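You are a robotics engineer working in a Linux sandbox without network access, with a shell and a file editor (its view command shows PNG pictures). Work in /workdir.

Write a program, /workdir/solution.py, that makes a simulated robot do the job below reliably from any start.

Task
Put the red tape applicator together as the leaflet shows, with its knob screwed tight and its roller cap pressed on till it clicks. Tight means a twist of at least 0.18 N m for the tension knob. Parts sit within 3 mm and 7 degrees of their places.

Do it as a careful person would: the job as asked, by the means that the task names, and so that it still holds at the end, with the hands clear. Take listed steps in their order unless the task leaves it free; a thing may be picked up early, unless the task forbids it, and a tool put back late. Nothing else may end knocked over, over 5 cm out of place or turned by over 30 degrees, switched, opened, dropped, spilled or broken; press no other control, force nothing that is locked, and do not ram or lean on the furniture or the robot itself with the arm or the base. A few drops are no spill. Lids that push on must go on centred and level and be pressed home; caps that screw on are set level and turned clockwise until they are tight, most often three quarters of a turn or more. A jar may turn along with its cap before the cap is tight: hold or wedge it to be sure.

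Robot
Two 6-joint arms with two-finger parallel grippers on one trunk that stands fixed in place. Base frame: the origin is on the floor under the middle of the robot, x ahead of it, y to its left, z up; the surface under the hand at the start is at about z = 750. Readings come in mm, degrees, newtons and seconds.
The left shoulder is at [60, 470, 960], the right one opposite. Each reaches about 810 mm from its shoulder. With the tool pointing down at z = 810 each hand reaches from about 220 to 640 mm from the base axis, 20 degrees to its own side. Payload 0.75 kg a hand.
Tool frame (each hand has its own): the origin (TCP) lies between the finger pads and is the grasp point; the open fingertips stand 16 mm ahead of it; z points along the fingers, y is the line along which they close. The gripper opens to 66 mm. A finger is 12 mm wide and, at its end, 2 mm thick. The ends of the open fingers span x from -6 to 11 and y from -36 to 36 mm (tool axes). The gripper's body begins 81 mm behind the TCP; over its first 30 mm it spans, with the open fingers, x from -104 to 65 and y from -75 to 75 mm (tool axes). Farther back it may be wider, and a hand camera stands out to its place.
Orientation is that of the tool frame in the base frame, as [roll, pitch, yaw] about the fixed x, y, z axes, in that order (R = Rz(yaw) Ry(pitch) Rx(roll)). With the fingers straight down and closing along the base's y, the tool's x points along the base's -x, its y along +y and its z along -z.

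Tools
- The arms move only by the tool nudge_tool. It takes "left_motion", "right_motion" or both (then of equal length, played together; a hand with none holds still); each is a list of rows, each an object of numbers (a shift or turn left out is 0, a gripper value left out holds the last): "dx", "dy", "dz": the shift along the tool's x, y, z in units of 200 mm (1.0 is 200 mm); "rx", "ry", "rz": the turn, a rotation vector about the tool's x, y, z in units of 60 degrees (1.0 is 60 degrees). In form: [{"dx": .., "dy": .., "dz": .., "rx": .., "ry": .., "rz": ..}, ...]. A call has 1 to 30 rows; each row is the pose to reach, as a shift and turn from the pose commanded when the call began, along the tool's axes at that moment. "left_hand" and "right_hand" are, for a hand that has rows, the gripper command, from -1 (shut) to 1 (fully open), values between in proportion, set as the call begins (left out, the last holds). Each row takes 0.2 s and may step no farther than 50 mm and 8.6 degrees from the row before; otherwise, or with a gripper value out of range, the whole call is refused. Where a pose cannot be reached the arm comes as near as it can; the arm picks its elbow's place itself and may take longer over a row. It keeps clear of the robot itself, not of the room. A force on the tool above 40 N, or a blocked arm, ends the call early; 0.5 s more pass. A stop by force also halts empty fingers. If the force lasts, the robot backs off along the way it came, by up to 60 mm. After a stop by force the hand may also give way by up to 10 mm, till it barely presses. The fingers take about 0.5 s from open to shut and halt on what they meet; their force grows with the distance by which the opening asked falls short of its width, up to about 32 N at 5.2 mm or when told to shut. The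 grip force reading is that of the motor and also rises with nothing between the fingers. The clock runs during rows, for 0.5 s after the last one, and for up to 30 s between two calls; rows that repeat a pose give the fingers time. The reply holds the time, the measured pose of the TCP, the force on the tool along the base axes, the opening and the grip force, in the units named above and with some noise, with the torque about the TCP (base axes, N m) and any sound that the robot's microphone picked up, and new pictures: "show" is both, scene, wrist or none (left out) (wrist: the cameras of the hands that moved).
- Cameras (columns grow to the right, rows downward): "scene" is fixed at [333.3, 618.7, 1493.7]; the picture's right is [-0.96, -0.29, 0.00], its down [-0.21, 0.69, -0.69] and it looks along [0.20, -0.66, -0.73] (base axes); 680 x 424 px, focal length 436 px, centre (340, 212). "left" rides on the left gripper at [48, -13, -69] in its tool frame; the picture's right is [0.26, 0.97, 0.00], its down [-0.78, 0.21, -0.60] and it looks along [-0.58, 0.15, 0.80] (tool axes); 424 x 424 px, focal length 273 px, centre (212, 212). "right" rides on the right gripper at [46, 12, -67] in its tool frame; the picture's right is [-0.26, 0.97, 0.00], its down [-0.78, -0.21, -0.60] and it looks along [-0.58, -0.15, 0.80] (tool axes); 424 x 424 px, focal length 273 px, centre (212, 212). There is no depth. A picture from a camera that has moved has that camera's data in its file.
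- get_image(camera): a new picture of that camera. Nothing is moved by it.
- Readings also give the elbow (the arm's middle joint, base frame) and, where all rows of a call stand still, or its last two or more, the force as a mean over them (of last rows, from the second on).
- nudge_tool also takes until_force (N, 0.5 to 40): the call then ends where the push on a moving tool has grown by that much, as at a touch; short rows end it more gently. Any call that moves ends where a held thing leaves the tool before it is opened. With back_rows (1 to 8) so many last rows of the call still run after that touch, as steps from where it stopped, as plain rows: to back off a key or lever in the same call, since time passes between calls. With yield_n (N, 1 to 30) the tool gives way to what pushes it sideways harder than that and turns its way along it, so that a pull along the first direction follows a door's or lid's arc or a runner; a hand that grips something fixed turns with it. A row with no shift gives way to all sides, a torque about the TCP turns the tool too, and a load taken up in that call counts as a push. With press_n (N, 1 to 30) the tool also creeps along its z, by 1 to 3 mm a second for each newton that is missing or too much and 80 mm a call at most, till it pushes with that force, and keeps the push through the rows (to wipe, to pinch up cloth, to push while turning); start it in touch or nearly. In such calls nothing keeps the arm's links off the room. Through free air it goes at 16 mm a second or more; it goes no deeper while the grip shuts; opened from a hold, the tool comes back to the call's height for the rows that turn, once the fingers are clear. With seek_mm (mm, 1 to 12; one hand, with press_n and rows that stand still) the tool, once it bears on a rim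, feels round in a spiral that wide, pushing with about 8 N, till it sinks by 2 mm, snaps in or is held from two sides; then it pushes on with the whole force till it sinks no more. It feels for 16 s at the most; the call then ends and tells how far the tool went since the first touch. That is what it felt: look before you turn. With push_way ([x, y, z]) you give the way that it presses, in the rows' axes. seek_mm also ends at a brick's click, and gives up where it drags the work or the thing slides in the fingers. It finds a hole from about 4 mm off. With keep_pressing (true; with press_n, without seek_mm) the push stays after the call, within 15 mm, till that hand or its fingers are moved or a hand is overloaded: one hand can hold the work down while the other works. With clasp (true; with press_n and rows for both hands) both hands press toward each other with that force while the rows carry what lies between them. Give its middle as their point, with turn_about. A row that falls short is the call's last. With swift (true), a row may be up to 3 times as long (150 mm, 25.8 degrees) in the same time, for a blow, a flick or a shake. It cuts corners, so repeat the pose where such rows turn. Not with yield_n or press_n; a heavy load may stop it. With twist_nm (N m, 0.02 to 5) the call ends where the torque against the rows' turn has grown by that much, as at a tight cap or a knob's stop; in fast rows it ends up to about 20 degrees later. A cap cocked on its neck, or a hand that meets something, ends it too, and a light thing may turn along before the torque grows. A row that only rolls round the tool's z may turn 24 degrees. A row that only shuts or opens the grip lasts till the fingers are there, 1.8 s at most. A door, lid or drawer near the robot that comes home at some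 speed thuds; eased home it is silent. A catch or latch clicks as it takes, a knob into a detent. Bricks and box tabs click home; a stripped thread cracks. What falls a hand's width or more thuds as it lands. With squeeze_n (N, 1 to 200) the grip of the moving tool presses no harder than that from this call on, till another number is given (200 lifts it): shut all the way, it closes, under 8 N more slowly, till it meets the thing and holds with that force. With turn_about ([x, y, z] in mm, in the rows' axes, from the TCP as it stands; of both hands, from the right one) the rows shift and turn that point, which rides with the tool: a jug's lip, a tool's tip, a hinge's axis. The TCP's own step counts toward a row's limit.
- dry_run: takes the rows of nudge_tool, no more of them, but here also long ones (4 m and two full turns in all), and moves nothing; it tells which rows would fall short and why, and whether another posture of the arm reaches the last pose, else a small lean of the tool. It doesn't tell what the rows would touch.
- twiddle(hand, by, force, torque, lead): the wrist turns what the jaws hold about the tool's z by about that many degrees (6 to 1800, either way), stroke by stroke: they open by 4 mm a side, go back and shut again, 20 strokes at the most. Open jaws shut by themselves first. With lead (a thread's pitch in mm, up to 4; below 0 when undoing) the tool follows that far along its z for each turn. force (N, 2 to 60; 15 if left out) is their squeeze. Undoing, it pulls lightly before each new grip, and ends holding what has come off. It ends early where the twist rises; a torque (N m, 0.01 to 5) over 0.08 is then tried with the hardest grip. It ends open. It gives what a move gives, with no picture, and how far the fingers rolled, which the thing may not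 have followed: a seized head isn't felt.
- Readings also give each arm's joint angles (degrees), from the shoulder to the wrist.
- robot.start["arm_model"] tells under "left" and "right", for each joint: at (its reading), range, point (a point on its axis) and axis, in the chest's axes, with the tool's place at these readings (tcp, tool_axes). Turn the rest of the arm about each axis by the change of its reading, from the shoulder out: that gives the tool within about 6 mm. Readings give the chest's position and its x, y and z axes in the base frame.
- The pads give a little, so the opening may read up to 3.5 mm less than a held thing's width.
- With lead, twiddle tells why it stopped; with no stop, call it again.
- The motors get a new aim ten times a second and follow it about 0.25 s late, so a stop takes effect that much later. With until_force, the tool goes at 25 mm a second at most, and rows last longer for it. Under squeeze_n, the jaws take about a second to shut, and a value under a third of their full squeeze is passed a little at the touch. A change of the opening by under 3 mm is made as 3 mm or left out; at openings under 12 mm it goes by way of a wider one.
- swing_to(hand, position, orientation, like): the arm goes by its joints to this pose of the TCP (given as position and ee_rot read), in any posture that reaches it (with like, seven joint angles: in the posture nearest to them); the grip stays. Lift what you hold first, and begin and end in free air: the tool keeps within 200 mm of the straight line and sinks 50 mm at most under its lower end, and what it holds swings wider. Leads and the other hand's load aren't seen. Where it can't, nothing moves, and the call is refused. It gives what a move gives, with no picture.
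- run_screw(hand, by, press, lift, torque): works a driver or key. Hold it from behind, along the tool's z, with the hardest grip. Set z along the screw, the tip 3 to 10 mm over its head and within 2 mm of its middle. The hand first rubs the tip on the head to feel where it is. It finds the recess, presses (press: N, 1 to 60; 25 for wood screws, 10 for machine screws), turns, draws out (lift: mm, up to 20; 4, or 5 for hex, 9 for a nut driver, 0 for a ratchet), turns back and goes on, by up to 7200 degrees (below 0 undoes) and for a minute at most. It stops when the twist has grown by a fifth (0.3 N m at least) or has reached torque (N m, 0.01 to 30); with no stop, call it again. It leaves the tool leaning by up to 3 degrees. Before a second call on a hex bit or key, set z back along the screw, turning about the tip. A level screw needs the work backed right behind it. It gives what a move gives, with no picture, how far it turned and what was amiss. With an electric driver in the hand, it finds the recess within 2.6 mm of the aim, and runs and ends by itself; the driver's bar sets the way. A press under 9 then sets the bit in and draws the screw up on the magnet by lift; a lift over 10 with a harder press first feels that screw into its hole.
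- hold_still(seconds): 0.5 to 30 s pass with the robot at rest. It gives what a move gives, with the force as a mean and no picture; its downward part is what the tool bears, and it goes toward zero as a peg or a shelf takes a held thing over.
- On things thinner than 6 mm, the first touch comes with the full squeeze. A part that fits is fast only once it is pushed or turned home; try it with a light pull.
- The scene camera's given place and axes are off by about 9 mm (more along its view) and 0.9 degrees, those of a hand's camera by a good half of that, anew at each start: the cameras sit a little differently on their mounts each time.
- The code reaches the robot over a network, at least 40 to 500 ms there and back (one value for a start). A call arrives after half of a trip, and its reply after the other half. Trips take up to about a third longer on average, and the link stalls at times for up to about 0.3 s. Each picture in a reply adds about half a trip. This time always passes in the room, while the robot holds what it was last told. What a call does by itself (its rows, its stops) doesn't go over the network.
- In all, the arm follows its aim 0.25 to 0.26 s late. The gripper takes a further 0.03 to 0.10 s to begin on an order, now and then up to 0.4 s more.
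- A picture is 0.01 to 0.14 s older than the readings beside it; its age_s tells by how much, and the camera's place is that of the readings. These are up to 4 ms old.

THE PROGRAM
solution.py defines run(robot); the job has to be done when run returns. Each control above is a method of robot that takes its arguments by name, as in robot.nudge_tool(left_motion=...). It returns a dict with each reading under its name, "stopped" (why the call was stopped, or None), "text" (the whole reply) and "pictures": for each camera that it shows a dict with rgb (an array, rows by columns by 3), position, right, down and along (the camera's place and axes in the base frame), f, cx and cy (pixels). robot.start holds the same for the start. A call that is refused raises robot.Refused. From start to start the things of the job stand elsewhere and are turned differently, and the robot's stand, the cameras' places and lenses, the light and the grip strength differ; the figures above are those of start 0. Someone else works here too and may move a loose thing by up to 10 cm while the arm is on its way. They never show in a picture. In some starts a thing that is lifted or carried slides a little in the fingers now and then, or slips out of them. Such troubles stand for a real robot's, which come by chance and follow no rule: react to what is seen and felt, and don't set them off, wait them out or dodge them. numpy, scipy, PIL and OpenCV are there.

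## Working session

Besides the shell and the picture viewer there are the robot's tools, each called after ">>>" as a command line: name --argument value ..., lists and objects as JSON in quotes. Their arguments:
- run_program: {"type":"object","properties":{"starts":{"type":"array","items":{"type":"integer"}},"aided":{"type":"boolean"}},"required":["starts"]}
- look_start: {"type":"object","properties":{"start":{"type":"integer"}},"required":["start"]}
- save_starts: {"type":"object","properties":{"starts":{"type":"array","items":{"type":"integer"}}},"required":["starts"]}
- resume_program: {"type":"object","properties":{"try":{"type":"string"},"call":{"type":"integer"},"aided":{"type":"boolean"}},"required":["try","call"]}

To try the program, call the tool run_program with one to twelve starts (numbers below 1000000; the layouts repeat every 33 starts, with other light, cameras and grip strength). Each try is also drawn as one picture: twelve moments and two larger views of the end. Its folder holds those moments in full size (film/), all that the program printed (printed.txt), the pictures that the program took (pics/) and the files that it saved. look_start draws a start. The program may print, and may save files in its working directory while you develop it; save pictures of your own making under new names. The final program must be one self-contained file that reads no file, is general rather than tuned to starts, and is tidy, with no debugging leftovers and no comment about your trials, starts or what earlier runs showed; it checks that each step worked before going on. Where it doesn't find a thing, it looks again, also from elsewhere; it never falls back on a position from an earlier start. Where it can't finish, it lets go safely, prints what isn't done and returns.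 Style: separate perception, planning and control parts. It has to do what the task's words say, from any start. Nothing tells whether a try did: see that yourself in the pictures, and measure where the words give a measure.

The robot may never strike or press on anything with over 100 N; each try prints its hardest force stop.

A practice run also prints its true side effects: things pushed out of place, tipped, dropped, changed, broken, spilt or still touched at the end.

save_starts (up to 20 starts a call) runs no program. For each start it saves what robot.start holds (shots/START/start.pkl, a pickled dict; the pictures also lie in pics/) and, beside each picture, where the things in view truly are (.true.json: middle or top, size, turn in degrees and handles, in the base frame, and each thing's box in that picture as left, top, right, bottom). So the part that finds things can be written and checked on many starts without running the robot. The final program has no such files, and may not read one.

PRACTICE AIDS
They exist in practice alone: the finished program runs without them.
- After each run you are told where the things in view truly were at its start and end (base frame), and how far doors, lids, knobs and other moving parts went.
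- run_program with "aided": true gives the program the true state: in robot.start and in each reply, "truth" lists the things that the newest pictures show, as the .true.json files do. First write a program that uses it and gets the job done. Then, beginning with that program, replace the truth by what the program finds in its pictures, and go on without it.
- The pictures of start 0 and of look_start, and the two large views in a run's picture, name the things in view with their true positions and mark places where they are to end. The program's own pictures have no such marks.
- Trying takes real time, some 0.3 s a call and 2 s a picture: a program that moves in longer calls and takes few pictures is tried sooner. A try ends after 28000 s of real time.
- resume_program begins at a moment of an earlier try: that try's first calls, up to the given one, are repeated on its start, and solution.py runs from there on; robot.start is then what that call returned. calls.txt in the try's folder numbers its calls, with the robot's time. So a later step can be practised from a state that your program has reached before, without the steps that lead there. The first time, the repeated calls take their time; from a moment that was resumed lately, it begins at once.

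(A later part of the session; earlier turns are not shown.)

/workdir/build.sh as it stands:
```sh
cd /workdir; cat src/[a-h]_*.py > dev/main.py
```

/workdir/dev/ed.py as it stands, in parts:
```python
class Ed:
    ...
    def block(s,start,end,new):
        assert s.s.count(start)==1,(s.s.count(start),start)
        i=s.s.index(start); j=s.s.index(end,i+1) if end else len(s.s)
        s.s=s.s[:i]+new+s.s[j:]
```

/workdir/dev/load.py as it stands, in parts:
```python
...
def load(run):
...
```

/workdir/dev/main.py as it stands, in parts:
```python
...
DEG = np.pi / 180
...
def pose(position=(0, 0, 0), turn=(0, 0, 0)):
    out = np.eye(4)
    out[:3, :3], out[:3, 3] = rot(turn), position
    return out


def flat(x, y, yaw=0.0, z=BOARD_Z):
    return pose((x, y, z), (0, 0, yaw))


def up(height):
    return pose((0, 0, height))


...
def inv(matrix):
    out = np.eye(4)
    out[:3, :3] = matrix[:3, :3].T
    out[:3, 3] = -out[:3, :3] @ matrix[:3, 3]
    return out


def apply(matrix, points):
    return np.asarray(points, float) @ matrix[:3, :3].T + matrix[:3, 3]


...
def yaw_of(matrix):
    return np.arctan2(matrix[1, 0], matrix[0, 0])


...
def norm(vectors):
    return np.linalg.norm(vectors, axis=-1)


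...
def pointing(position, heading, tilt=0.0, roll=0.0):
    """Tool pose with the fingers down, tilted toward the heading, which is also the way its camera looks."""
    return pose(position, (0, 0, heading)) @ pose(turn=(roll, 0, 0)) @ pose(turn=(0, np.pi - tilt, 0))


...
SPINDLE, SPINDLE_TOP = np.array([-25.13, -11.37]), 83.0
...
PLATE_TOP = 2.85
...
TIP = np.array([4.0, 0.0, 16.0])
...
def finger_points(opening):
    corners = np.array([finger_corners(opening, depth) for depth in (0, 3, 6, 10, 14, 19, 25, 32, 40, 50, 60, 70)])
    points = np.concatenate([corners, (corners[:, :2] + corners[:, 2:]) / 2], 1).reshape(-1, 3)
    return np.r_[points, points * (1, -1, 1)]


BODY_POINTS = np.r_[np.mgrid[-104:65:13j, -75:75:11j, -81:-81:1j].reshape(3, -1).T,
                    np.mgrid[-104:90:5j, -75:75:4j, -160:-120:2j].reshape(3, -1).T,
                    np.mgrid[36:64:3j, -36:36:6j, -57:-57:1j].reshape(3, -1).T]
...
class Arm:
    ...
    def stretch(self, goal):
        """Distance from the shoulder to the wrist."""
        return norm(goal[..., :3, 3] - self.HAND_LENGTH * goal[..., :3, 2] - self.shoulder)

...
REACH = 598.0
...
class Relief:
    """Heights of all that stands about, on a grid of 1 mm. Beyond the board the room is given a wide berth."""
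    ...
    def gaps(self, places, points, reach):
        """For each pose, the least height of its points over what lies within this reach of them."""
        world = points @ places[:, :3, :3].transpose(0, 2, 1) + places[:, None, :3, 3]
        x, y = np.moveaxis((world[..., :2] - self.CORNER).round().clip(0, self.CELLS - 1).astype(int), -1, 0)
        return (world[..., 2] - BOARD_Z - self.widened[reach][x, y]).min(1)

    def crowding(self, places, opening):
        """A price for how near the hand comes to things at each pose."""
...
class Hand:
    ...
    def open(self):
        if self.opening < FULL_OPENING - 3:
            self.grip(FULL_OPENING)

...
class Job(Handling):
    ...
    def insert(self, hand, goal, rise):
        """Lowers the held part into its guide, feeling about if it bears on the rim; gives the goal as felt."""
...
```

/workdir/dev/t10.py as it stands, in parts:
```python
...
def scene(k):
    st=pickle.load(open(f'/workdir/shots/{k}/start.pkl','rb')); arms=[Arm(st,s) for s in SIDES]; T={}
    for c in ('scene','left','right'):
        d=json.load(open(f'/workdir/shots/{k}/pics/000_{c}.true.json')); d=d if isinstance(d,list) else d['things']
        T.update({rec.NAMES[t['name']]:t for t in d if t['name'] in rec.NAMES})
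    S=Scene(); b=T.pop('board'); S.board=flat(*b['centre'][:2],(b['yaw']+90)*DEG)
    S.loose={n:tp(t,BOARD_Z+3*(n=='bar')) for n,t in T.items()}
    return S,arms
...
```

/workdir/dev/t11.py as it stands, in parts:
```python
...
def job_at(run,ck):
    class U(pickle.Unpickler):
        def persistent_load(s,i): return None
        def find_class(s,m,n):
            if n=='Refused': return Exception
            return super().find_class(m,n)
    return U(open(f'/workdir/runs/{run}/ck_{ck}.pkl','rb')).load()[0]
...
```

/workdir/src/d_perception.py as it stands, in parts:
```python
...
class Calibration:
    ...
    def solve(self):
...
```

```bash
cd /workdir && cat src/g_job.py
```

```text
# ---------------------------------------------------------------- the job

LOOSE_THINGS = ('ring', 'cap', 'grip', 'tape', 'hub', 'holder', 'roller', 'knob', 'collar')
FEELING = [(0, 0), (0, 2), (0, -2), (1, -2), (1, 2), (-1, 2), (-1, -2), (2, -2.5), (2, 2.5), (-2, 2.5), (-2, -2.5)]
PITCH, FREE_TURNS, STROKE_END = 1.25, 5.4, 135 * DEG
TIGHTENING_TORQUE = 0.33
ATTEMPTS = 5


class Bench:
    """Both hands and what they know of the scene; keeps that knowledge true by looking."""

    def __init__(self, robot):
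        self.hands = {side: Hand(robot, side) for side in SIDES}
        self.arms = [hand.arm for hand in self.hands.values()]
        self.scene, self.calibration, self.missing = Scene(), Calibration(self.arms), {}

    def go(self, hand, goal):
        if self.scene.board is None:
            hand.swing(goal)
        else:
            hand.travel(goal, Relief(self.scene))

    def park(self, hand):
        rest = pointing((290, 420 * SIDES[hand.side], 1010), 0)
        if norm(hand.place[:3, 3] - rest[:3, 3]) > 40:
            self.go(hand, rest)

    def use(self, arm):
        """The hand of this arm, with the other one out of its way."""
        for hand in self.hands.values():
            if hand.arm is not arm:
                self.park(hand)
        return self.hands[arm.side]

    def survey(self):
        pictures = []
        for arm in self.arms:
            hand = self.use(arm)
            own = [hand.picture]
            for x, y in ((260, 60), (520, 60), (540, 230), (500, 400), (250, 410), (250, 240)):
                self.go(hand, view_pose(arm, np.array([x, y * SIDES[arm.side], BOARD_Z]), 330, BOARD_Z + 170))
                own.append(hand.look())
            arm.mount = max(map(fit_mount, own), key=lambda fit: fit[1])[0]
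            pictures += own[1:]
        for fit in filter(None, (find_frame(picture, self.scene) for picture in pictures)):
            self.calibration.add(fit)
        self.calibrate(4)
        for arm in self.arms:
            arm.board_tone = board_tone([picture for picture in pictures if picture.arm is arm])
        self.scene.board = find_board(pictures)
        for name in LOOSE_THINGS:
            fit = find_thing(pictures, self.scene, name)
            if fit:
                self.record(name, fit.place)
        for name in LOOSE_THINGS:
            if name not in self.scene.loose:
                self.search(name)

    def calibrate(self, views):
        for arm in self.arms[::-1]:
            hand = self.use(arm)
            for place in telling_views(self.calibration, arm, self.calibration.stands[-1][:3, 3] + (0, 0, 20), views):
                self.go(hand, place)
                fit = find_frame(hand.look(), self.scene, self.calibration.stands[-1])
                log('  cal', arm.side, fit and (fit.count, fit.support, fit.agreement), len(self.calibration.stands))  #D
                if fit:
                    self.calibration.add(fit)
        self.scene.loose['frame'] = self.calibration.stands[-1]

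    def record(self, name, place):
        self.scene.loose[name] = level(place, BOARD_Z)
        self.missing.pop(name, None)
        if name == 'holder' and 'bar' not in self.scene.mounted:
            self.scene.loose['bar'] = flat(*place[:2, 3], wrap(yaw_of(place) + 90 * DEG, np.pi) - 90 * DEG, BOARD_Z + 3)

    def search(self, name):
        """Looks for a thing around where it was, then all over the board."""
        points = list(apply(self.scene.board, list(product((-80, 80), range(-320, 321, 160), [0]))))
        last = self.missing.get(name, self.scene.loose.get(name))
        if last is not None:
            points = sorted(points + [np.r_[last[:2, 3], BOARD_Z]], key=lambda point: norm(point - last[:3, 3]))
        for point in points:
            hand = self.use(self.arms[int(point[1] < 0)])
            self.go(hand, view_pose(hand.arm, point, 300, BOARD_Z + 150))
            if name == 'frame':
                fit = find_frame(hand.look(), self.scene, last)
            else:
                fit = find_thing([hand.look()], self.scene, name)
            log('  search', name, point, fit and fit.place[:3, 3], truth(name))  #D
            if fit:
                self.record(name, fit.place)
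                return fit
        raise Trouble(f'the {name} is not to be seen')

    def views(self, hand, tool, *marks):
        return clearest_views(hand.picture.foreseen(opening=hand.opening, held=hand.held), self.scene, tool, marks)

    def sight(self, picture, name, point):
        """A loose thing's pose, level and true to this picture at this point of it; None if it is far from where it was."""
        last, fit = self.scene.loose[name], None
        if name == 'frame':
            fit = best_fit(picture, self.scene, name, last, belief((3, 3, 1), (0.3, 0.3, 2)))
        if fit is None or not fit.holds(40, 0.7):
            fit = locate(picture, self.scene, name, last[:2, 3])
        log('  seen', name, fit and (fit.place[:3, 3], yaw_of(fit.place) / DEG, fit.count, fit.support, fit.agreement), truth(name))  #D
        if fit is None:
            self.missing[name] = last
            return None
        keep(fit)  #D
        place = level(fit.place)
        place[:3, 3] += apply(fit.place, point) - apply(place, point)
        self.record(name, place)
        return place

    def check_hold(self, hand, picture):
        """Finds how the held thing sits between the fingers."""
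        name, held = hand.held
        prior = belief((1.5, 0.3, 1.5), (0.7, 2, 1), inv(held) @ pose(hand.pinch.pad))
        fit = best_fit(picture, Scene(), name, picture.tool() @ held, prior)
        found = inv(picture.tool()) @ fit.place
        log('  in hand', untwist(found @ inv(held))[3:] / DEG, found[:3, 3] - held[:3, 3], fit.count, fit.support, fit.agreement, hand.opening)  #D
        keep(fit)  #D
        if fit.support + fit.agreement > 1.3:
            hand.held = picture.held = (name, found)


class Handling(Bench):
    """Takes things up, and stands them elsewhere."""

    def take(self, name, plan):
        """Looks at a thing from above until it is where the plan has it, then picks it up."""
        seen = 'holder' if name == 'bar' else name
        point = (*(SPINDLE if name == 'frame' else (0, 0)), SHAPES[seen].height)
        for _ in range(4):
            move = plan()
            if move is None:
                raise Trouble(f'the {name} cannot be reached')
            hand = self.use(move.arm)
            log(' take', name, move.arm.side, 'tilt', lean_of(move.hold) / DEG, 'price', move.price, move.start[:3, 3])  #D
            hand.open()
            self.go(hand, self.views(hand, move.start @ move.hold, (seen, point))[0])
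            found = self.sight(hand.look(), seen, point)
            if found is None:
                self.search(seen)
                continue
            place, period = self.scene.loose[name], SHAPES[name].period
            turn = wrap(yaw_of(place) - yaw_of(move.start), period) if period else 0
            if norm(place[:2, 3] - move.start[:2, 3]) < 10 and abs(turn) < 16 * DEG:
                start = flat(*place[:2, 3], yaw_of(move.start) + turn, place[2, 3] + 0.7 * (found[2, 3] - BOARD_Z))
                self.pick_up(hand, move._replace(start=start))
                return hand, move
        raise Trouble(f'the {name} is not where it was seen')

    def pick_up(self, hand, move):
        name, grasp = move.name, move.start @ move.hold
        above = up(move.pinch.depth + 8) @ grasp
        hand.grip(move.opening)
        self.go(hand, above)
        hand.settle(above, TIP, 1.5)
        hand.slide(grasp, 8)
        hand.settle(grasp, TIP, 0.9, 2)
        hand.grip(0)
        log('  gripped', hand.place[:3, 3] - grasp[:3, 3], hand.opening)  #D
        held = inv(move.hold)
        held[:3, 3] += (inv(hand.place) @ move.start - held)[:3, 3] * (1, 0, 1)
        hand.held, hand.pinch, hand.hold = (name, held), move.pinch, move.hold
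        del self.scene.loose[name]
        hand.check_grip()
        hand.slide(up(25) @ grasp, 8)
        self.check_hold(hand, hand.look())

    def set_down(self, hand, goal):
        name, held = hand.held
        self.go(hand, up(12) @ goal @ inv(held))
        hand.settle(up(12) @ goal @ inv(held), held[:3, 3], 1.5)
        hand.slide(up(-2) @ goal @ inv(held), 4)
        self.record(name, hand.place @ held)
        log('  set down', (hand.place @ held - goal)[:3, 3])  #D
        self.let_go(hand)

    def let_go(self, hand):
        hand.held = None
        hand.grip(max(hand.pinch.width + RELEASE_PLAY, 13))
        hand.slide(raised(hand.arm, hand.place, hand.place[2, 3] + hand.pinch.depth + 25), 12)
        hand.open()

    def carry(self, name, goals, prices=0):
        hand, move = self.take(name, lambda: plan_move(self.scene, self.arms, name, goals, prices))
        self.set_down(hand, move.goal)

    def set_aside(self, name, frame):
        self.carry(name, *side_spots(self.scene, name, frame, self.scene.loose[name][:2, 3]))

    def easiest_for(self, hand, places, prices=0):
        """Of these poses for the thing that this hand took last, the one that it reaches best, or None."""
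        return easiest(hand.arm, Relief(self.scene), places, hand.hold, hand.pinch.width + RELEASE_PLAY, prices)[1]

    def put_away(self, hand):
        """Stands the held thing on a free spot of the board."""
        name = hand.held[0]
        spot = self.easiest_for(hand, *side_spots(self.scene, name, self.scene.loose['frame'], hand.place[:2, 3]))
        if spot is None:
            raise Trouble(f'there is no room for the {name}')
        self.set_down(self.use(hand.arm), spot)

    def bring_frame(self):
        """Stands the frame where both hands reach it well."""
        goal, names = work_place(self.scene, self.arms)
        log('frame to', goal[:2, 3], yaw_of(goal) / DEG, names)  #D
        for name in names:
            self.set_aside(name, goal)
        for _ in range(2):
            if plan_move(self.scene, self.arms, 'frame', goal[None]) is None:
                self.carry('frame', *frame_stops(self.scene, goal))
        self.carry('frame', goal[None])
        fit = self.search('frame')
        if not self.scene.mounted:
            self.calibration.add(fit, moved=True)
            self.calibrate(2)

    def withdraw(self, hand):
        """After a setback: notes what has left the fingers, and lifts the hand clear."""
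        if hand.held and (not hand.holds() or hand.held[0] in self.scene.mounted):
            if hand.held[0] not in self.scene.mounted:
                self.missing[hand.held[0]] = hand.place @ hand.held[1]
            hand.held = None
        if hand.held is None and hand.opening < FULL_OPENING - 3:
            hand.grip(hand.opening + RELEASE_PLAY)
        if hand.place[2, 3] < BOARD_Z + 150:
            hand.slide(raised(hand.arm, hand.place, BOARD_Z + 160), 10)


class Job(Handling):
    """Mounts the parts in the leaflet's order."""

    def __init__(self, robot):
        super().__init__(robot)
        self.setbacks, self.done = (Trouble, robot.Refused), []
        self.worker, self.knob_turns, self.knob_drags = None, 0, []

    def fetch(self, name):
        def plan():
            return plan_move(self.scene, self.arms, name, seats(self.scene, name), 0, (0,) if name == 'knob' else TILTS)
        if strain_at_work(self.arms, self.scene.loose['frame']) > (20 if self.scene.mounted else 0):
            self.bring_frame()
        if plan() is None:
            self.set_aside(name, self.scene.loose['frame'])
        self.take(name, plan)

    def line_up(self, hand):
        """Takes a fresh look at the held part and at its seat; gives the pose that it is to have."""
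        name, held = hand.held
        goal, guide = self.easiest_for(hand, seats(self.scene, name)), np.r_[SEATS[name][0], SEATS[name][2]]
        if goal is None:
            raise Trouble(f'the seat of the {name} cannot be reached')
        last = self.scene.loose['frame']
        self.go(hand, self.views(hand, goal @ inv(held), ('frame', guide))[0])
        self.check_hold(hand, hand.look())
        frame = self.sight(hand.picture, 'frame', guide)
        if frame is None or norm(apply(frame, guide) - apply(last, guide)) > 12:
            raise Trouble('the frame is not where it was')
        return frame @ inv(last) @ goal

    def insert(self, hand, goal, rise):
        """Lowers the held part into its guide, feeling about if it bears on the rim; gives the goal as felt."""
        name, held = hand.held
        entry, tool = goal[:3, 3] + (0, 0, rise), up(rise) @ goal @ inv(held)
        self.go(hand, up(20) @ tool)
        for height, speed, tolerance in ((9, 6, 1.5), (4, 4, 0.6)):
            hand.slide(up(height) @ tool, speed)
            hand.settle(up(height) @ tool, held[:3, 3], tolerance)
        hand.slide(up(-6) @ tool, 3)
        for spot in np.repeat(FEELING, 2, 0):
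            miss = (hand.place @ held)[:3, 3] - entry
            log('   feel', spot, miss @ goal[:3, :3], hand.reply[hand.side + '_wrist_force'])  #D
            if miss[2] < -2.2:
                return pose(miss * (1, 1, 0)) @ goal
            hand.shift((goal[:3, :3] @ (*spot, 0) - miss) * (1, 1, 0), 1.5)
        raise Trouble(f'the {name} does not go in')

    def lower(self, hand, goal):
        name, held = hand.held
        hand.slide(up(-2) @ goal @ inv(held), 8)
        if name == 'grip':
            hand.settle(goal @ inv(held), held[:3, 3], 0.8, 2)
        log('  seated', (hand.place @ held - goal)[:3, 3] @ goal[:3, :3], hand.reply[hand.side + '_wrist_force'])  #D
        if (hand.place @ held - goal)[2, 3] > 5:
            raise Trouble(f'the {name} does not go down')

    def put_on(self, hand):
        save(self, 'put_on', hand)  #D
        name, self.worker = hand.held[0], self.use(hand.arm)
        goal = self.line_up(hand)
        hand.sounds.clear()
        height = SEATS[name][1] + GRIP_DROP * (name == 'grip')
        felt = self.insert(hand, goal, SEATS[name][2] - height)
        if name not in ('knob', 'cap'):
            self.lower(hand, goal if name == 'grip' else felt)
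        self.scene.mounted[name] = flat(*SEATS[name][0], yaw_of(inv(self.scene.loose['frame']) @ goal), SEATS[name][1])
        if name not in ('knob', 'cap'):
            self.let_go(hand)

    def press_cap(self, hand):
        """Pushes the cap down till it clicks, in the fingers or else under their tips."""
        seat = self.scene.places()['cap']
        if hand.held is None:
            hand.grip(0)
            self.go(hand, up(hand.pinch.depth + 8) @ seat @ hand.hold)
            hand.settle(up(hand.pinch.depth + 8) @ seat @ hand.hold, TIP, 0.7)
            hand.shift((0, 0, -8))
        spot = hand.place[:2, 3]
        for _ in range(9):
            if not hand.heard('snap'):
                hand.shift((*0.5 * (spot - hand.place[:2, 3]), -3))
                log('  press', hand.place[:3, 3], hand.reply[hand.side + '_wrist_force'])  #D
        if not hand.heard('snap'):
            raise Trouble('the cap does not click')
        self.let_go(hand)

    def screw(self, hand):
        """Runs the knob down in long strokes, then tightens it in short steps."""
        if hand.held is None:
            hand.open()
            self.go(hand, self.easiest_for(hand, seats(self.scene, 'knob')) @ hand.hold)
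        for _ in range(14):
            if hand.held is None:
                self.grip_knob(hand)
            start = hand.joints[5]
            angle = min(hand.target[5] + STROKE_END, (FREE_TURNS - self.knob_turns) * 2 * np.pi)
            if angle > 10 * DEG and hand.roll(-angle, 12 * DEG, PITCH * angle / (2 * np.pi), twist_nm=0.15):
                self.knob_drags.append(hand.torque)
                log('   turn', self.knob_turns, hand.joints[5] / DEG, hand.torque, (hand.place @ hand.held[1])[:3, 3], hand.reply[hand.side + '_wrist_force'])  #D
            elif self.tighten(hand, np.median(self.knob_drags or [0.2])):
                self.note_knob(hand.place @ hand.held[1])
                return self.let_go(hand)
            self.knob_turns += (start - hand.joints[5]) / (2 * np.pi)
            self.note_knob(hand.place @ hand.held[1])
            hand.held = None
        raise Trouble('the knob does not get tight')

    def note_knob(self, knob):
        """The frame goes where the knob on it goes."""
        frame = pose((*(knob - self.scene.places()['knob'])[:2, 3], 0)) @ self.scene.loose['frame']
        self.scene.loose['frame'] = frame
        self.scene.mounted['knob'] = flat(*SPINDLE, yaw_of(inv(frame) @ knob), SEATS['knob'][1])

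    def grip_knob(self, hand):
        """Opens the fingers round the knob, turns back and takes it where it is seen."""
        knob = up(max(0, 6 - self.knob_turns) * PITCH) @ self.scene.places()['knob']
        hand.open()
        hand.slide(pose((knob @ hand.hold - hand.place)[:3, 3]) @ hand.place, 5)
        hand.roll((STROKE_END - hand.joints[5]) // (30 * DEG) * 30 * DEG, 20 * DEG)
        knob = min(alike('knob', knob), key=lambda place: abs(wrap(yaw_of(place @ hand.hold) - yaw_of(hand.place))))
        fit = best_fit(hand.look(), Scene(), 'knob', knob, belief((4, 4, 1), (0.5, 0.5, 6)))
        log('   knob', fit.place[:3, 3] - knob[:3, 3], wrap(yaw_of(fit.place) - yaw_of(knob)) / DEG, fit.support, fit.agreement, truth('knob'), truth('frame'))  #D
        if fit.support < 0.5:
            self.missing['frame'] = self.scene.loose['frame']
            raise Trouble('the knob is not where it was')
        grasp = level(fit.place) @ hand.hold
        hand.slide(grasp, 5, **hand.fingers(42))
        hand.settle(grasp, (0, 0, 10), 0.8)
        hand.grip(0)
        hand.held = ('knob', inv(hand.hold))
        hand.shift((0, 0, -4))

    def tighten(self, hand, drag):
        """Turns on till the twist is high enough or the stroke ends; a push keeps the frame from turning along."""
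        hand.shift((0, 0, -5))
        twists, pushes = [0], 0
        while hand.target[5] > -STROKE_END - (25 * DEG if twists[-1] > 0.1 else 0):
            seated = twists[-1] > 0.1
            pushes += seated
            hand.roll((-3 if seated else -8) * DEG, 4 * DEG, 2.5 * (seated and pushes < 6))
            twists.append(hand.torque - drag)
            log('   tight', hand.joints[5] / DEG, twists[-1], (hand.place @ hand.held[1])[:3, 3], hand.reply[hand.side + '_wrist_force'])  #D
            if np.mean(twists[-2:]) > TIGHTENING_TORQUE:
                return True
        return False

    def brush_in(self, hand):
        """Brushes over the palm grip from both ends, which slides it off a shoulder of its notch."""
        hand.grip(0)
        for way in (1, -1):
            start, end = (self.scene.places()['grip'] @ pose((way * x, 0, hand.pinch.depth + 2)) @ hand.hold
                          for x in (50, 28))
            self.go(hand, start)
            hand.settle(start, TIP, 0.7)
            hand.slide(end, 3)
        self.let_go(hand)

    def sits(self, hand, name):
        """Whether a look shows a mounted part in its place."""
        guide, shape = np.r_[SEATS[name][0], SEATS[name][2]], SHAPES[name]
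        marks = [('frame', guide), (name, (0.8 * shape.radius, 0, shape.height))]
        for turn in (0, 45, -45):
            self.go(hand, self.views(hand, self.scene.places()[name] @ flat(0, 0, turn * DEG, 0) @ hand.hold, *marks)[0])
            frame = self.sight(hand.look(), 'frame', guide)
            if frame is None:
                self.search('frame')
                self.use(hand.arm)
                continue
            seat = frame @ self.scene.mounted[name]
            fit = best_fit(hand.picture, self.scene, name, seat, belief(2, (3, 3, 8)))
            middle = up(shape.height / 2)
            miss = untwist(inv(seat @ middle) @ fit.place @ middle)
            keep(fit)  #D
            log('  after', miss / spread(1, 1), fit.count, fit.support, fit.agreement, truth(name), truth('frame'))  #D
            if fit.holds(12, 0.6) and norm(miss[:2]) < 2.5 and abs(miss[2]) < 3.5 and norm(miss[3:5]) < 6 * DEG:
                return name != 'grip' or abs(miss[4]) < 2.5 * DEG
        return False

    def mount(self, name):
        """Mounts one part, from whatever state an earlier attempt has left."""
        log('MOUNT', name)  #D
        for lost in list(self.missing):
            self.search(lost)
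        if name not in self.scene.mounted:
            for hand in self.hands.values():
                if hand.held and (hand.held[0] != name or self.easiest_for(hand, seats(self.scene, name)) is None):
                    self.put_away(hand)
            if not any(hand.held for hand in self.hands.values()):
                self.fetch(name)
            self.put_on(next(hand for hand in self.hands.values() if hand.held))
        hand = self.use(self.worker.arm)
        if name == 'knob':
            self.screw(hand)
        elif name == 'cap':
            self.press_cap(hand)
        good = self.sits(hand, name)
        if name == 'grip' and not good:
            self.brush_in(hand)
            good = self.sits(hand, name)
        log('  sits', good)  #D
        self.done.append(name)

    def persist(self, step, *arguments):
        for attempt in range(ATTEMPTS):
            try:
                if attempt:
                    for hand in self.hands.values():
                        self.withdraw(hand)
                return step(*arguments)
            except self.setbacks as setback:
                print(f'Setback: {setback}.')
                log('SETBACK', setback)  #D
        raise Trouble('too many setbacks')

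    def run(self):
        self.survey()
        log('survey', {n: p[:2, 3] for n, p in self.scene.loose.items()})  #D
        self.assemble()

    def assemble(self):
        for name in SEATS:
            if name not in self.done:
                save(self, 'assemble')  #D
                self.persist(self.mount, name)
        for hand in self.hands.values():
            self.park(hand)
```

```bash
cd /workdir && cat dev/harness.py dev/exp.py dev/o.sh dev/sum.py dev/ed.py; cat resume.txt; ls runs | tail -20; sed -n 170,190p src/d_perception.py
```

```text
import sys, os, traceback; sys.path.insert(0,'/workdir/dev')
import main; from main import *; from rec import *
np.set_printoptions(precision=1,suppress=True,linewidth=200)
def fmt(a):
    if isinstance(a,(float,np.floating)): return '%.2f'%a
    if isinstance(a,(tuple,list)): return '('+' '.join(map(fmt,a))+')'
    if isinstance(a,dict): return ' '.join(f'{k}={fmt(v)}' for k,v in a.items())
    if isinstance(a,np.ndarray) and a.ndim==1: return '['+' '.join('%.1f'%x for x in a)+']'
    return str(a)
def run(robot):
    R=Rec(robot); out=open('out.txt','w'); base=[0]
    N=lambda: len(R.log)-1+base[0]
    main.log=lambda *a: print(N(),*map(fmt,a),file=out,flush=True)
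    def truth(n):
        t=R.truth.get(n); return t and 'T[%.0f %.0f %.0f y%.0f t%.0f]'%(*t['centre'][:2],t['foot_top_z'][0],t['yaw'],t['tilt'])
    main.truth=truth
    def keep(f):
        import load; cv2.imwrite('fit_%03d_%s.jpg'%(N(),f.name),load.show(f,212,2,1.3))
    main.keep=keep
    class P(pickle.Pickler):
        def persistent_id(s,o): return 'R' if o is R else None
    class U(pickle.Unpickler):
        def persistent_load(s,i): return R
    def save(job,method,*args):
        with open('ck_%d.pkl'%N(),'wb') as f: P(f).dump((job,method,args))
        main.log('ck',method)
    main.save=save
    try:
        if robot.start['t']>0:
            f=open('/workdir/resume.txt').read().split(); base[0]=int(f[1])
            job,method,args=U(open(f'/workdir/runs/{f[0]}/ck_{f[1]}.pkl','rb')).load()
            if len(f)>2:
                import exp; return getattr(exp,f[2])(job,main,*map(float,f[3:]))
            getattr(job,method)(*args)
            if method!='assemble': job.assemble()
        else: Job(R).run()
    except Exception: print(traceback.format_exc()[-900:],file=out,flush=True)
    finally: main.log('end t',R.log[-1][2]['t']); R.save()
def experiment(job,main,depth,xoff,push):
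    from main import np,up,pose,DEG,level,inv,best_fit,Scene,belief,alike,wrap,yaw_of,BOARD_Z
    log=main.log; hand=job.hands['left']; drag=np.median(job.knob_drags); log('drag',drag,job.knob_drags)
    job.note_knob(hand.place@hand.held[1]); hand.held=None; job.knob_turns=6
    hand.hold=up(11-depth)@hand.hold@pose((xoff,0,0)); hand.pinch.width=29.5; main.Hand.check_grip=lambda s:None
    job.grip_knob(hand); hand.shift((0,0,4-push)); seated=0
    while hand.target[5]>-140*DEG and seated<26:
        seated+=(hand.torque-drag>.1 or seated>0)
        hand.roll((-3 if seated else -8)*DEG,4*DEG)
        if seated: log('t',hand.joints[5]/DEG,hand.torque-drag,(hand.place@hand.held[1])[2,3],hand.opening,hand.reply['left_wrist_force'][2])
    job.let_go(hand); hand.look(); log(main.truth('knob'),main.truth('frame'))
#!/bin/sh
# usage: o.sh run [pattern to keep out]
for d in "$@"; do echo "== $d"; grep -v "settle\|ck \|gripped\|  cal" /workdir/runs/$d/out.txt | cut -c1-190; done
import sys,re,glob,os
for pat in sys.argv[1:]:
  for d in sorted(glob.glob(f'/workdir/runs/{pat}*')):
    if not os.path.exists(d+'/out.txt'): continue
    L=open(d+'/out.txt').read().splitlines(); print('==',os.path.basename(d),L[-1]); cur=None; out=[]
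    for l in L:
        w=l.split()
        if not w: continue
        if 'MOUNT' in l:
            cur=dict(n=w[2],i=w[0],feel=0,after=[],x=[],tilt=[]); out.append(cur)
        elif 'Error' in l or 'File' in l or 'Trouble' in l: print('   ',l[:150])
        elif cur is None:
            if 'search' in l or 'SETBACK' in l: print('   ',l[:120])
        elif ' feel ' in l: cur['feel']+=1
        elif ' after ' in l: cur['after'].append(re.sub(r' T\[.*','',l.split('after ')[1]))
        elif ' take ' in l: cur['tilt'].append(w[2][:3]+w[3][0].upper()+w[5][:-3])
        elif ' tight ' in l: cur['tight']=w[3]
        elif 'SETBACK' in l or 'stopped' in l: cur['x'].append(w[0]+' '+' '.join(w[1:])[:70])
        elif ' search ' in l: cur['tilt'].append('?'+w[2][:3])
        elif ' heard ' in l: cur['tilt'].append('<'+w[2]+'>')
        elif 'sits False' in l: cur['x'].append('NOT SITTING')
    ok=[]
    for c in out:
        if c['x'] or len(c['after'])!=1 or '-v' in os.environ.get('V',''): print('  ',c['i'],c['n'],' '.join(c['tilt']),'feel',c['feel'],c.get('tight',''),'|'.join(c['after']),c['x'])
        else: ok.append(f"{c['n']}:{','.join(t[3:] if t[:3]==c['n'][:3] else t for t in c['tilt'])}"+(f" f{c['feel']}" if c['feel']>1 else '')+(' T'+c['tight'] if 'tight' in c else ''))
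    print('   ok',' | '.join(ok))
class Ed:
    def __init__(s,name): s.p='/workdir/src/'+[f for f in __import__('os').listdir('/workdir/src') if f.startswith(name)][0]; s.s=open(s.p).read()
    def __enter__(s): return s
    def __exit__(s,t,*a):
        if t is None: open(s.p,'w').write(s.s)
    def __call__(s,a,b,n=1):
        assert s.s.count(a)==n,(s.s.count(a),a)
        s.s=s.s.replace(a,b)
    def block(s,start,end,new):
        assert s.s.count(start)==1,(s.s.count(start),start)
        i=s.s.index(start); j=s.s.index(end,i+1) if end else len(s.s)
        s.s=s.s[:i]+new+s.s[j:]
019_start5 353 experiment 17 0 9
009_start13
009_start24
010_start12
011_start13
011_start19
011_start3
011_start8
012_start3
013_start3
014_start3
015_start3
016_start0
017_start0
018_start0
018_start3
019_start1
019_start3
019_start4
019_start5
020_start5
        seen = inv(self.camera) @ self.place
        eye, project = inv(seen)[:3, 3], self.picture.project
        edges = self.shape.edges_from(eye)
        ends = project(apply(seen, edges))
        counts = np.clip(norm(ends[:, 1] - ends[:, 0]) / 3, 1, 100).round().astype(int)
        index = np.repeat(np.arange(len(edges)), counts)
        share = (np.arange(len(index)) - (np.cumsum(counts) - counts)[index] + 0.5) / counts[index]
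        own = edges[index, 0] + share[:, None] * (edges[index, 1] - edges[index, 0])
        points = apply(seen, own)
        keep = self.picture.shows(project(points), self.covered) & (points[:, 2] > 20)
        for solid in self.shape.bodies:
            keep &= ~solid.hides(eye, own)
        for name, place in self.scene.others(**{self.name: self.place}):
            change = inv(place) @ self.place
            for solid in SHAPES[name].bodies:
                keep &= ~solid.hides(apply(change, eye), apply(change, own), -1.0)
        points, along = points[keep], (ends[:, 1] - ends[:, 0])[index[keep]]
        pixels, normals = project(points), along[:, ::-1] * (-1, 1) / (norm(along)[:, None] + 1e-9)
        beside = [apply(inv(seen), self.picture.rays(pixels + way * 0.7 * normals) * 2000) for way in (1, -1)]
        hits = [np.any([solid.hides(eye, far, 0) for solid in self.shape.solids], 0) for far in beside]
        return points, pixels, normals, hits[0] * 1.0 - hits[1]
```

```bash
cd /workdir && ls runs/019_start1 runs/019_start1/film | grep -v "^fit_\|^ck_" && cat dev/rec.py dev/t11.py && python3 - <<'E'
import pickle,glob,numpy as np
for d in sorted(glob.glob('runs/*')):
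    try: L=pickle.load(open(d+'/log.pkl','rb'))
    except Exception as e: continue
    print(d[5:],[round(max(e[2].get(s+'_grasp_force',0) for e in L if isinstance(e[2],dict)),1) for s in('left','right')],end='; ')
E
```

```text
runs/019_start1:
calls.txt
film
film.png
log.pkl
out.txt
pics
printed.txt
solution.py

runs/019_start1/film:
00_0s.png
01_27s.png
02_65s.png
03_105s.png
04_153s.png
05_231s.png
06_288s.png
07_398s.png
08_493s.png
09_607s.png
10_830s.png
11_895s.png
"""dev: wraps the robot and records all replies"""
import pickle, sys, numpy as np
NAMES={'applicator frame':'frame','brake ring':'ring','tape hub':'hub','parcel tape':'tape','pressure collar':'collar','tension knob':'knob','press roller':'roller','roller cap':'cap','tear bar':'bar','palm grip':'grip','slotted holder':'holder','applicator board':'board'}
class Rec:
    def __init__(s,r):
        s._r=r; s.Refused=r.Refused; s.start=r.start; s.log=[('start',{},r.start)]; s.truth={}; s.up(r.start); s.tag=''
    def up(s,r):
        for t in r.get('truth') or []:
            if t['name'] in NAMES: s.truth[NAMES[t['name']]]=t
        r['known']=dict(s.truth)
    def __getattr__(s,n):
        f=getattr(s._r,n)
        def g(**k):
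            r=f(**k); s.up(r); r['tag']=s.tag; s.log.append((n,k,r)); return r
        return g
    def save(s,f='log.pkl'): pickle.dump(s.log,open(f,'wb'))
from load import *
import main
def job_at(run,ck):
    class U(pickle.Unpickler):
        def persistent_load(s,i): return None
        def find_class(s,m,n):
            if n=='Refused': return Exception
            return super().find_class(m,n)
    return U(open(f'/workdir/runs/{run}/ck_{ck}.pkl','rb')).load()[0]
def pics(run,job,lo,hi):
    L=pickle.load(open(f'/workdir/runs/{run}/log.pkl','rb')); out=[]
    for i,(n,k,r) in enumerate(L):
        for s in SIDES:
            if lo<=i<=hi and s in r.get('pictures',{}):
                p=Picture(job.hands[s].arm,r); p.i=i; p.known=r['known']; out.append(p)
    return out
if __name__=='__main__':
    job=job_at('018_start3',336); sc=job.scene; sc.loose['frame']=flat(381.6,-4.6,-90*DEG)
    for p in pics('018_start3',job,325,400):
        t=time.time(); f=find_frame(p,sc); g=locate(p,sc,'frame',(381.6,-4.6))
        print(p.i,[x and (x.place[:3,3].round(1),round(yaw_of(x.place)/DEG),x.count,round(x.support,2),round(x.agreement,2)) for x in (f,g)],round(time.time()-t,1))
    t=time.time(); v=clearest_views(p.foreseen(opening=66,held=None),sc,flat(400,0,0,830)@pointing((0,0,0),0.7,0.3),[('frame',(*PIN,PIN_TOP))]); print(len(v),v[0],time.time()-t)Traceback (most recent call last):
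  File "<stdin>", line 5, in <module>
  File "<stdin>", line 5, in <genexpr>
KeyError: 2
```

```bash
cd /workdir && python3 - <<'E'
import pickle,glob,numpy as np
for d in sorted(glob.glob('runs/*')):
    try:
        L=pickle.load(open(d+'/log.pkl','rb'))
        print(d[5:],[round(max(e[2].get(s+'_grasp_force',0) for e in L),1) for s in('left','right')],end='; ')
    except Exception as e: continue
E
```

```text
009_start0 [0.1, 0.1]; 009_start12 [0.1, 0.1]; 009_start13 [0.1, 0.1]; 009_start24 [0.0, 0.2]; 010_start12 [0.2, 0.2]; 011_start13 [0.2, 0.2]; 011_start19 [0.3, 0.2]; 011_start3 [0.2, 0.2]; 011_start8 [0.3, 0.2]; 012_start3 [33.6, 0.2]; 013_start3 [0.2, 0.2]; 014_start3 [33.8, 33.7]; 015_start3 [33.7, 0.2]; 016_start0 [32.2, 0.2]; 018_start0 [33.2, 32.8]; 018_start3 [33.7, 0.2]; 019_start1 [33.6, 33.6]; 019_start3 [33.9, 33.4]; 019_start4 [33.7, 33.7]; 019_start5 [22.6, 22.4]; 020_start5 [22.2, 0.2]; 
```

View /workdir/runs/019_start1/film/08_493s.png

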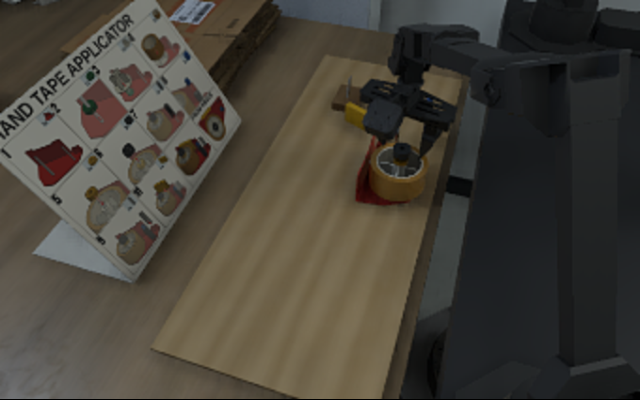

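```bash
cd /workdir && python3 - <<'E'
import sys; sys.path.insert(0,'dev')
from ed import Ed
with Ed('e') as r:
    r('''def raised(arm, place, z):''','''def brace_poses(scene, arm):
    """Poses in which shut fingers bear on the frame's plate, clear of a hand that turns the knob; the best first."""
    frame, relief = scene.loose['frame'], Relief(scene)
    places = np.array([
        frame @ pointing((*spot, PLATE_TOP + 3), heading * DEG, tilt * DEG) @ flat(0, 0, roll * DEG, 0) @ pose(-TIP)
        for spot, heading, tilt, roll
        in product(BRACE_SPOTS, range(90, 291, 10), range(30, 50, 4), (0, 45, 90, 180, -45, -90))])
    points = np.array([apply(inv(frame @ flat(*SPINDLE, 0, 0)) @ place, BODY_POINTS) for place in places])
    radii = norm(points[..., :2])
    room = np.minimum(np.maximum(radii - 130, SPINDLE_TOP + 85 - points[..., 2]), radii - 80).min(1)
    prices = np.maximum(45 - room, 0) / 5 + relief.crowding(places, 0)
    prices += relief.crowding(places @ up(-BRACE_APPROACH / 2), 0)
    options = []
    for index in np.flatnonzero((room > 10) & np.isfinite(prices)):
        joints = [arm.solve(places[index] @ up(back)) for back in (0, -BRACE_APPROACH)]
        if all(entry is not None for entry in joints) and arm.stretch(places[index]) < REACH:
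            options.append((prices[index] + joints[0][3] ** 2 + (joints[0][5] / 2) ** 2, places[index], room[index], joints[0]))
    return sorted(options, key=lambda option: option[0])


def raised(arm, place, z):''')
    r('GRIP_DROP = 10.5\n','GRIP_DROP = 10.5\nBRACE_SPOTS, BRACE_APPROACH = [(72, 22), (48, -4)], 60.0\n')
E
sh build.sh; cat > dev/t12.py <<'E'
from t11 import *
import glob,re
for run in ['018_start0','019_start1','019_start3','019_start4','019_start5']:
    cks=sorted(int(re.findall(r'ck_(\d+)',f)[0]) for f in glob.glob(f'/workdir/runs/{run}/ck_*.pkl'))
    for ck in cks:
        job=job_at(run,ck)
        if job.hands['left'].held and job.hands['left'].held[0]=='knob': break
    t=time.time(); o=brace_poses(job.scene,job.arms[1]); fr=job.scene.loose['frame']
    print(run,ck,fr[:2,3].round(),round(yaw_of(fr)/DEG),len(o),round(time.time()-t,1))
    for p,pl,room,j in o[:3]: print('   ',round(p,1),(inv(fr)@pl)[:3,2].round(2),(inv(fr)@pl)[:3,0].round(2),apply(inv(fr)@pl,TIP).round(),round(room),(j/DEG).round())
E
cd dev; OMP_NUM_THREADS=1 python3 t12.py
```

```text
018_start0 284 [383.   7.] -92 0 0.2
019_start1 208 [314.  15.] -91 5 0.2
    11.8 [-0.66  0.12 -0.74] [ 0.17  0.98 -0.  ] [72. 22.  6.] 11 [ 49.  33. 116. 107.  19. 138.]
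    12.8 [-0.67  0.   -0.74] [ 0.  1. -0.] [72. 22.  6.] 11 [ 46.  34. 113.  89.  26. 146.]
    13.4 [-0.72  0.   -0.69] [ 0.  1. -0.] [72. 22.  6.] 15 [ 45.  35. 115.  99.  29. 135.]
019_start3 205 [381.  -1.] -90 0 0.2
019_start4 203 [391.  12.] -91 0 0.2
019_start5 227 [314.   8.] -93 0 0.2
```

```bash
cd /workdir && python3 - <<'E'
import cv2,numpy as np
a=cv2.imread('start0/pics/000_scene.png'); print(a.shape)
ims=[cv2.resize(a[40:300,280:620],None,fx=2,fy=2,interpolation=cv2.INTER_CUBIC)]
b=cv2.imread('runs/019_start4/film/08_%s'%[f for f in __import__('os').listdir('runs/019_start4/film') if f.startswith('08')][0][3:]); print(b.shape)
ims.append(cv2.resize(b[0:260,260:600],None,fx=2,fy=2,interpolation=cv2.INTER_CUBIC))
im=np.hstack(ims); im=(255*(im/255.)**0.55).astype(np.uint8)
cv2.imwrite('v/a.png',im)
E
```

```text
(424, 680, 3)
(400, 640, 3)
```

View /workdir/v/a.png

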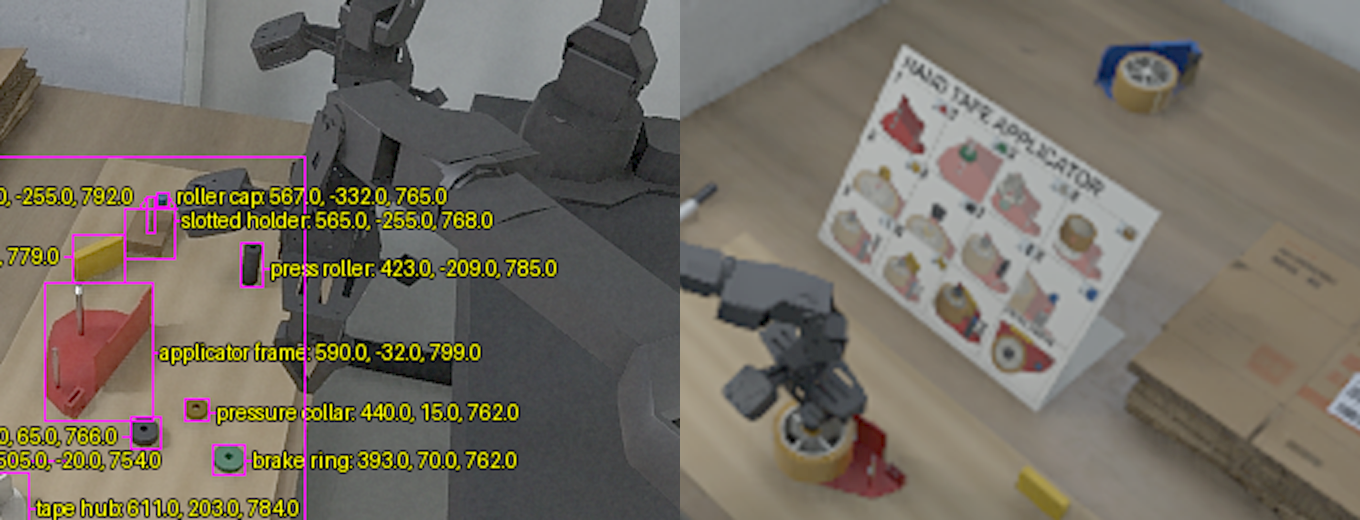

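```bash
cd /workdir && python3 - <<'E'
import sys; sys.path.insert(0,'dev')
from ed import Ed
with Ed('e') as r:
    r.block('def brace_poses(','def raised(','''def brace_poses(scene, arm):
    """Poses in which shut fingers bear on the frame's plate, clear of a hand that turns the knob; the best first."""
    frame, relief = scene.loose['frame'], Relief(scene)
    places = np.array([
        frame @ pointing((*spot, PLATE_TOP + 3), heading * DEG, tilt * DEG) @ flat(0, 0, roll * DEG, 0) @ pose(-TIP)
        for spot, heading, tilt, roll
        in product(BRACE_SPOTS, range(140, 241, 10), range(15, 36, 5), range(0, 360, 30))])
    outline = np.r_[BODY_POINTS[BODY_POINTS[:, 2] > -100], WRIST_POINTS]
    points = np.array([apply(inv(frame @ flat(*SPINDLE, 0, SPINDLE_TOP)) @ place, outline) for place in places])
    radii = norm(points[..., :2])
    room = np.minimum(np.maximum(radii - 110, 75 - points[..., 2]), radii - 60).min(1)
    prices = np.maximum(50 - room, 0) / 5 + relief.crowding(places, 0)
    options = []
    for index in np.argsort(prices)[:200]:
        joints = arm.solve(places[index]) if room[index] > 10 and np.isfinite(prices[index]) else None
        if joints is not None and joints[4] > 22 * DEG:
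            options.append((prices[index] + joints[3] ** 2 + (joints[5] / 2) ** 2, places[index], room[index], joints))
    return sorted(options, key=lambda option: option[0])


''')
with Ed('c') as r:
    r('''-57:-57:1j].reshape(3, -1).T]
''','''-57:-57:1j].reshape(3, -1).T]
WRIST_POINTS = np.r_[np.mgrid[-38:38:3j, -38:38:3j, -220:-110:6j].reshape(3, -1).T,
                     np.mgrid[-104:65:7j, -40:40:3j, -130:-130:1j].reshape(3, -1).T]
''')
E
sh build.sh; cd dev; OMP_NUM_THREADS=1 python3 t12.py; python3 -c "
import pickle;s=pickle.load(open('../runs/019_start5/log.pkl','rb'))[0][2];print(s['arm_model']['right']['range'])"
```

```text
018_start0 284 [383.   7.] -92 12 0.2
    8.2 [-0.57  0.   -0.82] [-0. -1. -0.] [72. 22.  6.] 28 [40. 39. 97. 54. 32. -3.]
    9.4 [-0.5   0.   -0.87] [-0. -1. -0.] [72. 22.  6.] 21 [41. 39. 94. 41. 33. 10.]
    10.8 [-0.56 -0.1  -0.82] [ 0.17 -0.98 -0.  ] [72. 22.  6.] 30 [38. 41. 92. 50. 40. -8.]
019_start1 208 [314.  15.] -91 16 0.2
    7.6 [-0.57  0.   -0.82] [-0.82 -0.    0.57] [72. 22.  6.] 21 [ 47.  34. 109.  66.  23.  79.]
    9.5 [-0.5   0.   -0.87] [-0. -1. -0.] [72. 22.  6.] 21 [ 49.  34. 105.  46.  24.  10.]
    9.7 [-0.56 -0.1  -0.82] [-0.79  0.37  0.5 ] [72. 22.  6.] 16 [ 45.  36. 105.  59.  31. 106.]
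019_start3 205 [381.  -1.] -90 3 0.2
    11.3 [-0.42  0.   -0.91] [-0. -1. -0.] [72. 22.  6.] 10 [42. 39. 92. 31. 37. 19.]
    13.2 [-0.42  0.   -0.91] [-0.  1.  0.] [72. 22.  6.] 10 [  43.   38.   93.   31.   36. -161.]
    13.4 [-0.42 -0.07 -0.91] [ 0.17 -0.98 -0.  ] [72. 22.  6.] 15 [41. 41. 88. 31. 43. 10.]
019_start4 203 [391.  12.] -91 8 0.2
    9.1 [-0.56 -0.1  -0.82] [-0.81 -0.14  0.57] [72. 22.  6.] 26 [36. 43. 89. 52. 42. 83.]
    9.7 [-0.49 -0.09 -0.87] [ 0.17 -0.98 -0.  ] [72. 22.  6.] 24 [38. 43. 85. 41. 43.  3.]
    10.8 [-0.56 -0.1  -0.82] [ 0.17 -0.98 -0.  ] [72. 22.  6.] 30 [37. 43. 88. 51. 42. -6.]
019_start5 227 [314.   8.] -93 3 0.2
    9.3 [-0.42  0.   -0.91] [-0. -1. -0.] [72. 22.  6.] 10 [ 51.  33. 105.  28.  28.  29.]
    13.4 [-0.42 -0.07 -0.91] [-0.17  0.98  0.  ] [72. 22.  6.] 15 [  49.   34.  104.   32.   33. -164.]
    14.0 [-0.42  0.   -0.91] [-0.  1.  0.] [72. 22.  6.] 10 [  51.   32.  106.   30.   27. -153.]
[[-175.0, 175.0], [-104.0, 70.0], [0.0, 0.0], [2.0, 178.0], [-175.0, 175.0], [-105.0, 126.0], [-175.0, 175.0]]
```

```bash
cd /workdir && python3 - <<'E'
import sys; sys.path.insert(0,'dev')
from ed import Ed
with Ed('e') as r:
    r("    outline = np.r_[BODY_POINTS[BODY_POINTS[:, 2] > -100], WRIST_POINTS]\n","")
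    r("@ place, outline)","@ place, HAND_OUTLINE)")
    r("range(140, 241, 10)","range(140, 271, 10)")
    r("np.argsort(prices)[:200]","np.argsort(prices)[:400]")
with Ed('c') as r:
    r.block('WRIST_POINTS =','def hand_points','''# A closer outline, for work beside the other hand: the fingers' rail, the boxes before and behind it, and the wrist.
HAND_OUTLINE = np.vstack([np.mgrid[x0:x1:4j, -y:y:5j, z0:z1:4j].reshape(3, -1).T for x0, x1, y, z0, z1 in (
    (-28, 28, 75, -111, -81), (-104, -28, 25, -132, -81), (28, 65, 30, -100, -57), (-36, 36, 36, -220, -111))])


''')
E
sh build.sh; cd dev; OMP_NUM_THREADS=1 python3 t12.py
```

```text
018_start0 284 [383.   7.] -92 1 0.2
    14.8 [-0.32 -0.12 -0.94] [-0.88 -0.32  0.34] [72. 22.  6.] 10 [42. 43. 82. 23. 49. 99.]
019_start1 208 [314.  15.] -91 19 0.2
    7.3 [-0.5   0.   -0.87] [-0.87 -0.    0.5 ] [72. 22.  6.] 21 [ 49.  34. 106.  49.  24.  97.]
    7.4 [-0.57  0.   -0.82] [-0.82 -0.    0.57] [72. 22.  6.] 22 [ 47.  34. 109.  66.  23.  79.]
    8.0 [-0.49 -0.09 -0.87] [-0.85 -0.15  0.5 ] [72. 22.  6.] 21 [ 47.  35. 103.  46.  31.  90.]
019_start3 205 [381.  -1.] -90 0 0.2
019_start4 203 [391.  12.] -91 12 0.2
    9.9 [-0.56 -0.1  -0.82] [-0.81 -0.14  0.57] [72. 22.  6.] 22 [36. 43. 89. 52. 42. 83.]
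    10.0 [-0.49 -0.09 -0.87] [-0.85 -0.15  0.5 ] [72. 22.  6.] 21 [38. 43. 87. 42. 42. 92.]
    10.1 [-0.4  -0.14 -0.91] [-0.91  0.2   0.37] [72. 22.  6.] 12 [ 39.  45.  80.  33.  50. 123.]
019_start5 227 [314.   8.] -93 4 0.2
    12.1 [-0.4  -0.14 -0.91] [-0.91  0.2   0.37] [72. 22.  6.] 12 [ 48.  35. 100.  31.  40. 126.]
    14.8 [-0.42  0.   -0.91] [-0.91 -0.    0.42] [72. 22.  6.] 13 [ 51.  32. 106.  30.  28. 117.]
    15.0 [-0.37 -0.21 -0.91] [-0.93  0.04  0.37] [72. 22.  6.] 12 [ 47.  37.  96.  29.  46. 119.]
```

```bash
cd /workdir/dev && cat > t13.py <<'E'
from t11 import *
job=job_at('019_start3',205); sc=job.scene; arm=job.arms[1]; frame=sc.loose['frame']; relief=Relief(sc)
print({n:(inv(frame)@p)[:2,3].round() for n,p in sc.loose.items()})
for heading,tilt,roll in product((180,210),(25,35),(0,90,180,270)):
    pl=frame@pointing((72,22,PLATE_TOP+3),heading*DEG,tilt*DEG)@flat(0,0,roll*DEG,0)@pose(-TIP)
    pts=apply(inv(frame@flat(*SPINDLE,0,SPINDLE_TOP))@pl,HAND_OUTLINE); ra=norm(pts[:,:2])
    room=np.minimum(np.maximum(ra-110,75-pts[:,2]),ra-60); j=arm.solve(pl)
    print(heading,tilt,roll,round(room.min()),HAND_OUTLINE[room.argmin()].round(),[round(relief.gaps(pl[None],finger_points(0),k)[0]) for k in (1,3,6)],[round(relief.gaps(pl[None],BODY_POINTS,k)[0]) for k in (10,20)],j is not None and (j/DEG).round())
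E
OMP_NUM_THREADS=1 python3 t13.py
```

```text
{'cap': array([148., -74.]), 'grip': array([ 195., -127.]), 'holder': array([204.,  39.]), 'bar': array([204.,  39.]), 'roller': array([253., -18.]), 'frame': array([0., 0.])}
180 25 0 -28 [-104.  -12. -132.] [2, 2, -4] [30, 27] [ 43.  39.  92.  30.  37. -69.]
180 25 90 5 [ -28.   75. -111.] [3, 3, -7] [34, -1] [42. 39. 92. 31. 37. 19.]
180 25 180 13 [ 65. -30. -57.] [2, 2, -5] [-15, -15] [ 42.  39.  93.  32.  36. 108.]
180 25 270 5 [ -28.  -75. -111.] [3, 3, -4] [42, -1] [  43.   38.   93.   31.   36. -161.]
180 35 0 -17 [-104.    0. -115.] [1, 1, -6] [5, -13] [ 40.  38.  98.  54.  33. -94.]
180 35 90 5 [   9.   75. -111.] [3, 1, -9] [-21, -21] [39. 39. 97. 54. 34. -5.]
180 35 180 22 [  65.  -30. -100.] [1, 1, -2] [-40, -40] [39. 38. 99. 56. 33. 83.]
180 35 270 5 [  -9.  -75. -111.] [3, 3, -6] [-21, -21] False
210 25 0 -28 [-104.  -25. -132.] [-4, -7, -10] [27, 5] [ 41.  45.  79.  29.  55. -96.]
210 25 90 5 [ -28.   75. -111.] [-7, -7, -12] [-1, -1] [40. 46. 78. 29. 56. -6.]
210 25 180 17 [ 65.  15. -57.] [-5, -8, -11] [-15, -15] [40. 45. 80. 29. 56. 83.]
210 25 270 5 [ -28.  -75. -111.] [-4, -7, -10] [-1, -1] False
210 35 0 -17 [-104.  -25. -115.] [-6, -9, -12] [-13, -13] [  37.   46.   81.   41.   57. -107.]
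210 35 90 5 [ -28.   75. -111.] [-9, -9, -13] [-21, -21] [ 36.  47.  79.  41.  58. -17.]
210 35 180 22 [  65.  -30. -100.] [-7, -10, -12] [-32, -40] [36. 47. 81. 42. 58. 71.]
210 35 270 5 [   9.  -75. -111.] [-6, -9, -11] [-21, -21] [ 36.  46.  82.  42.  57. 161.]
```

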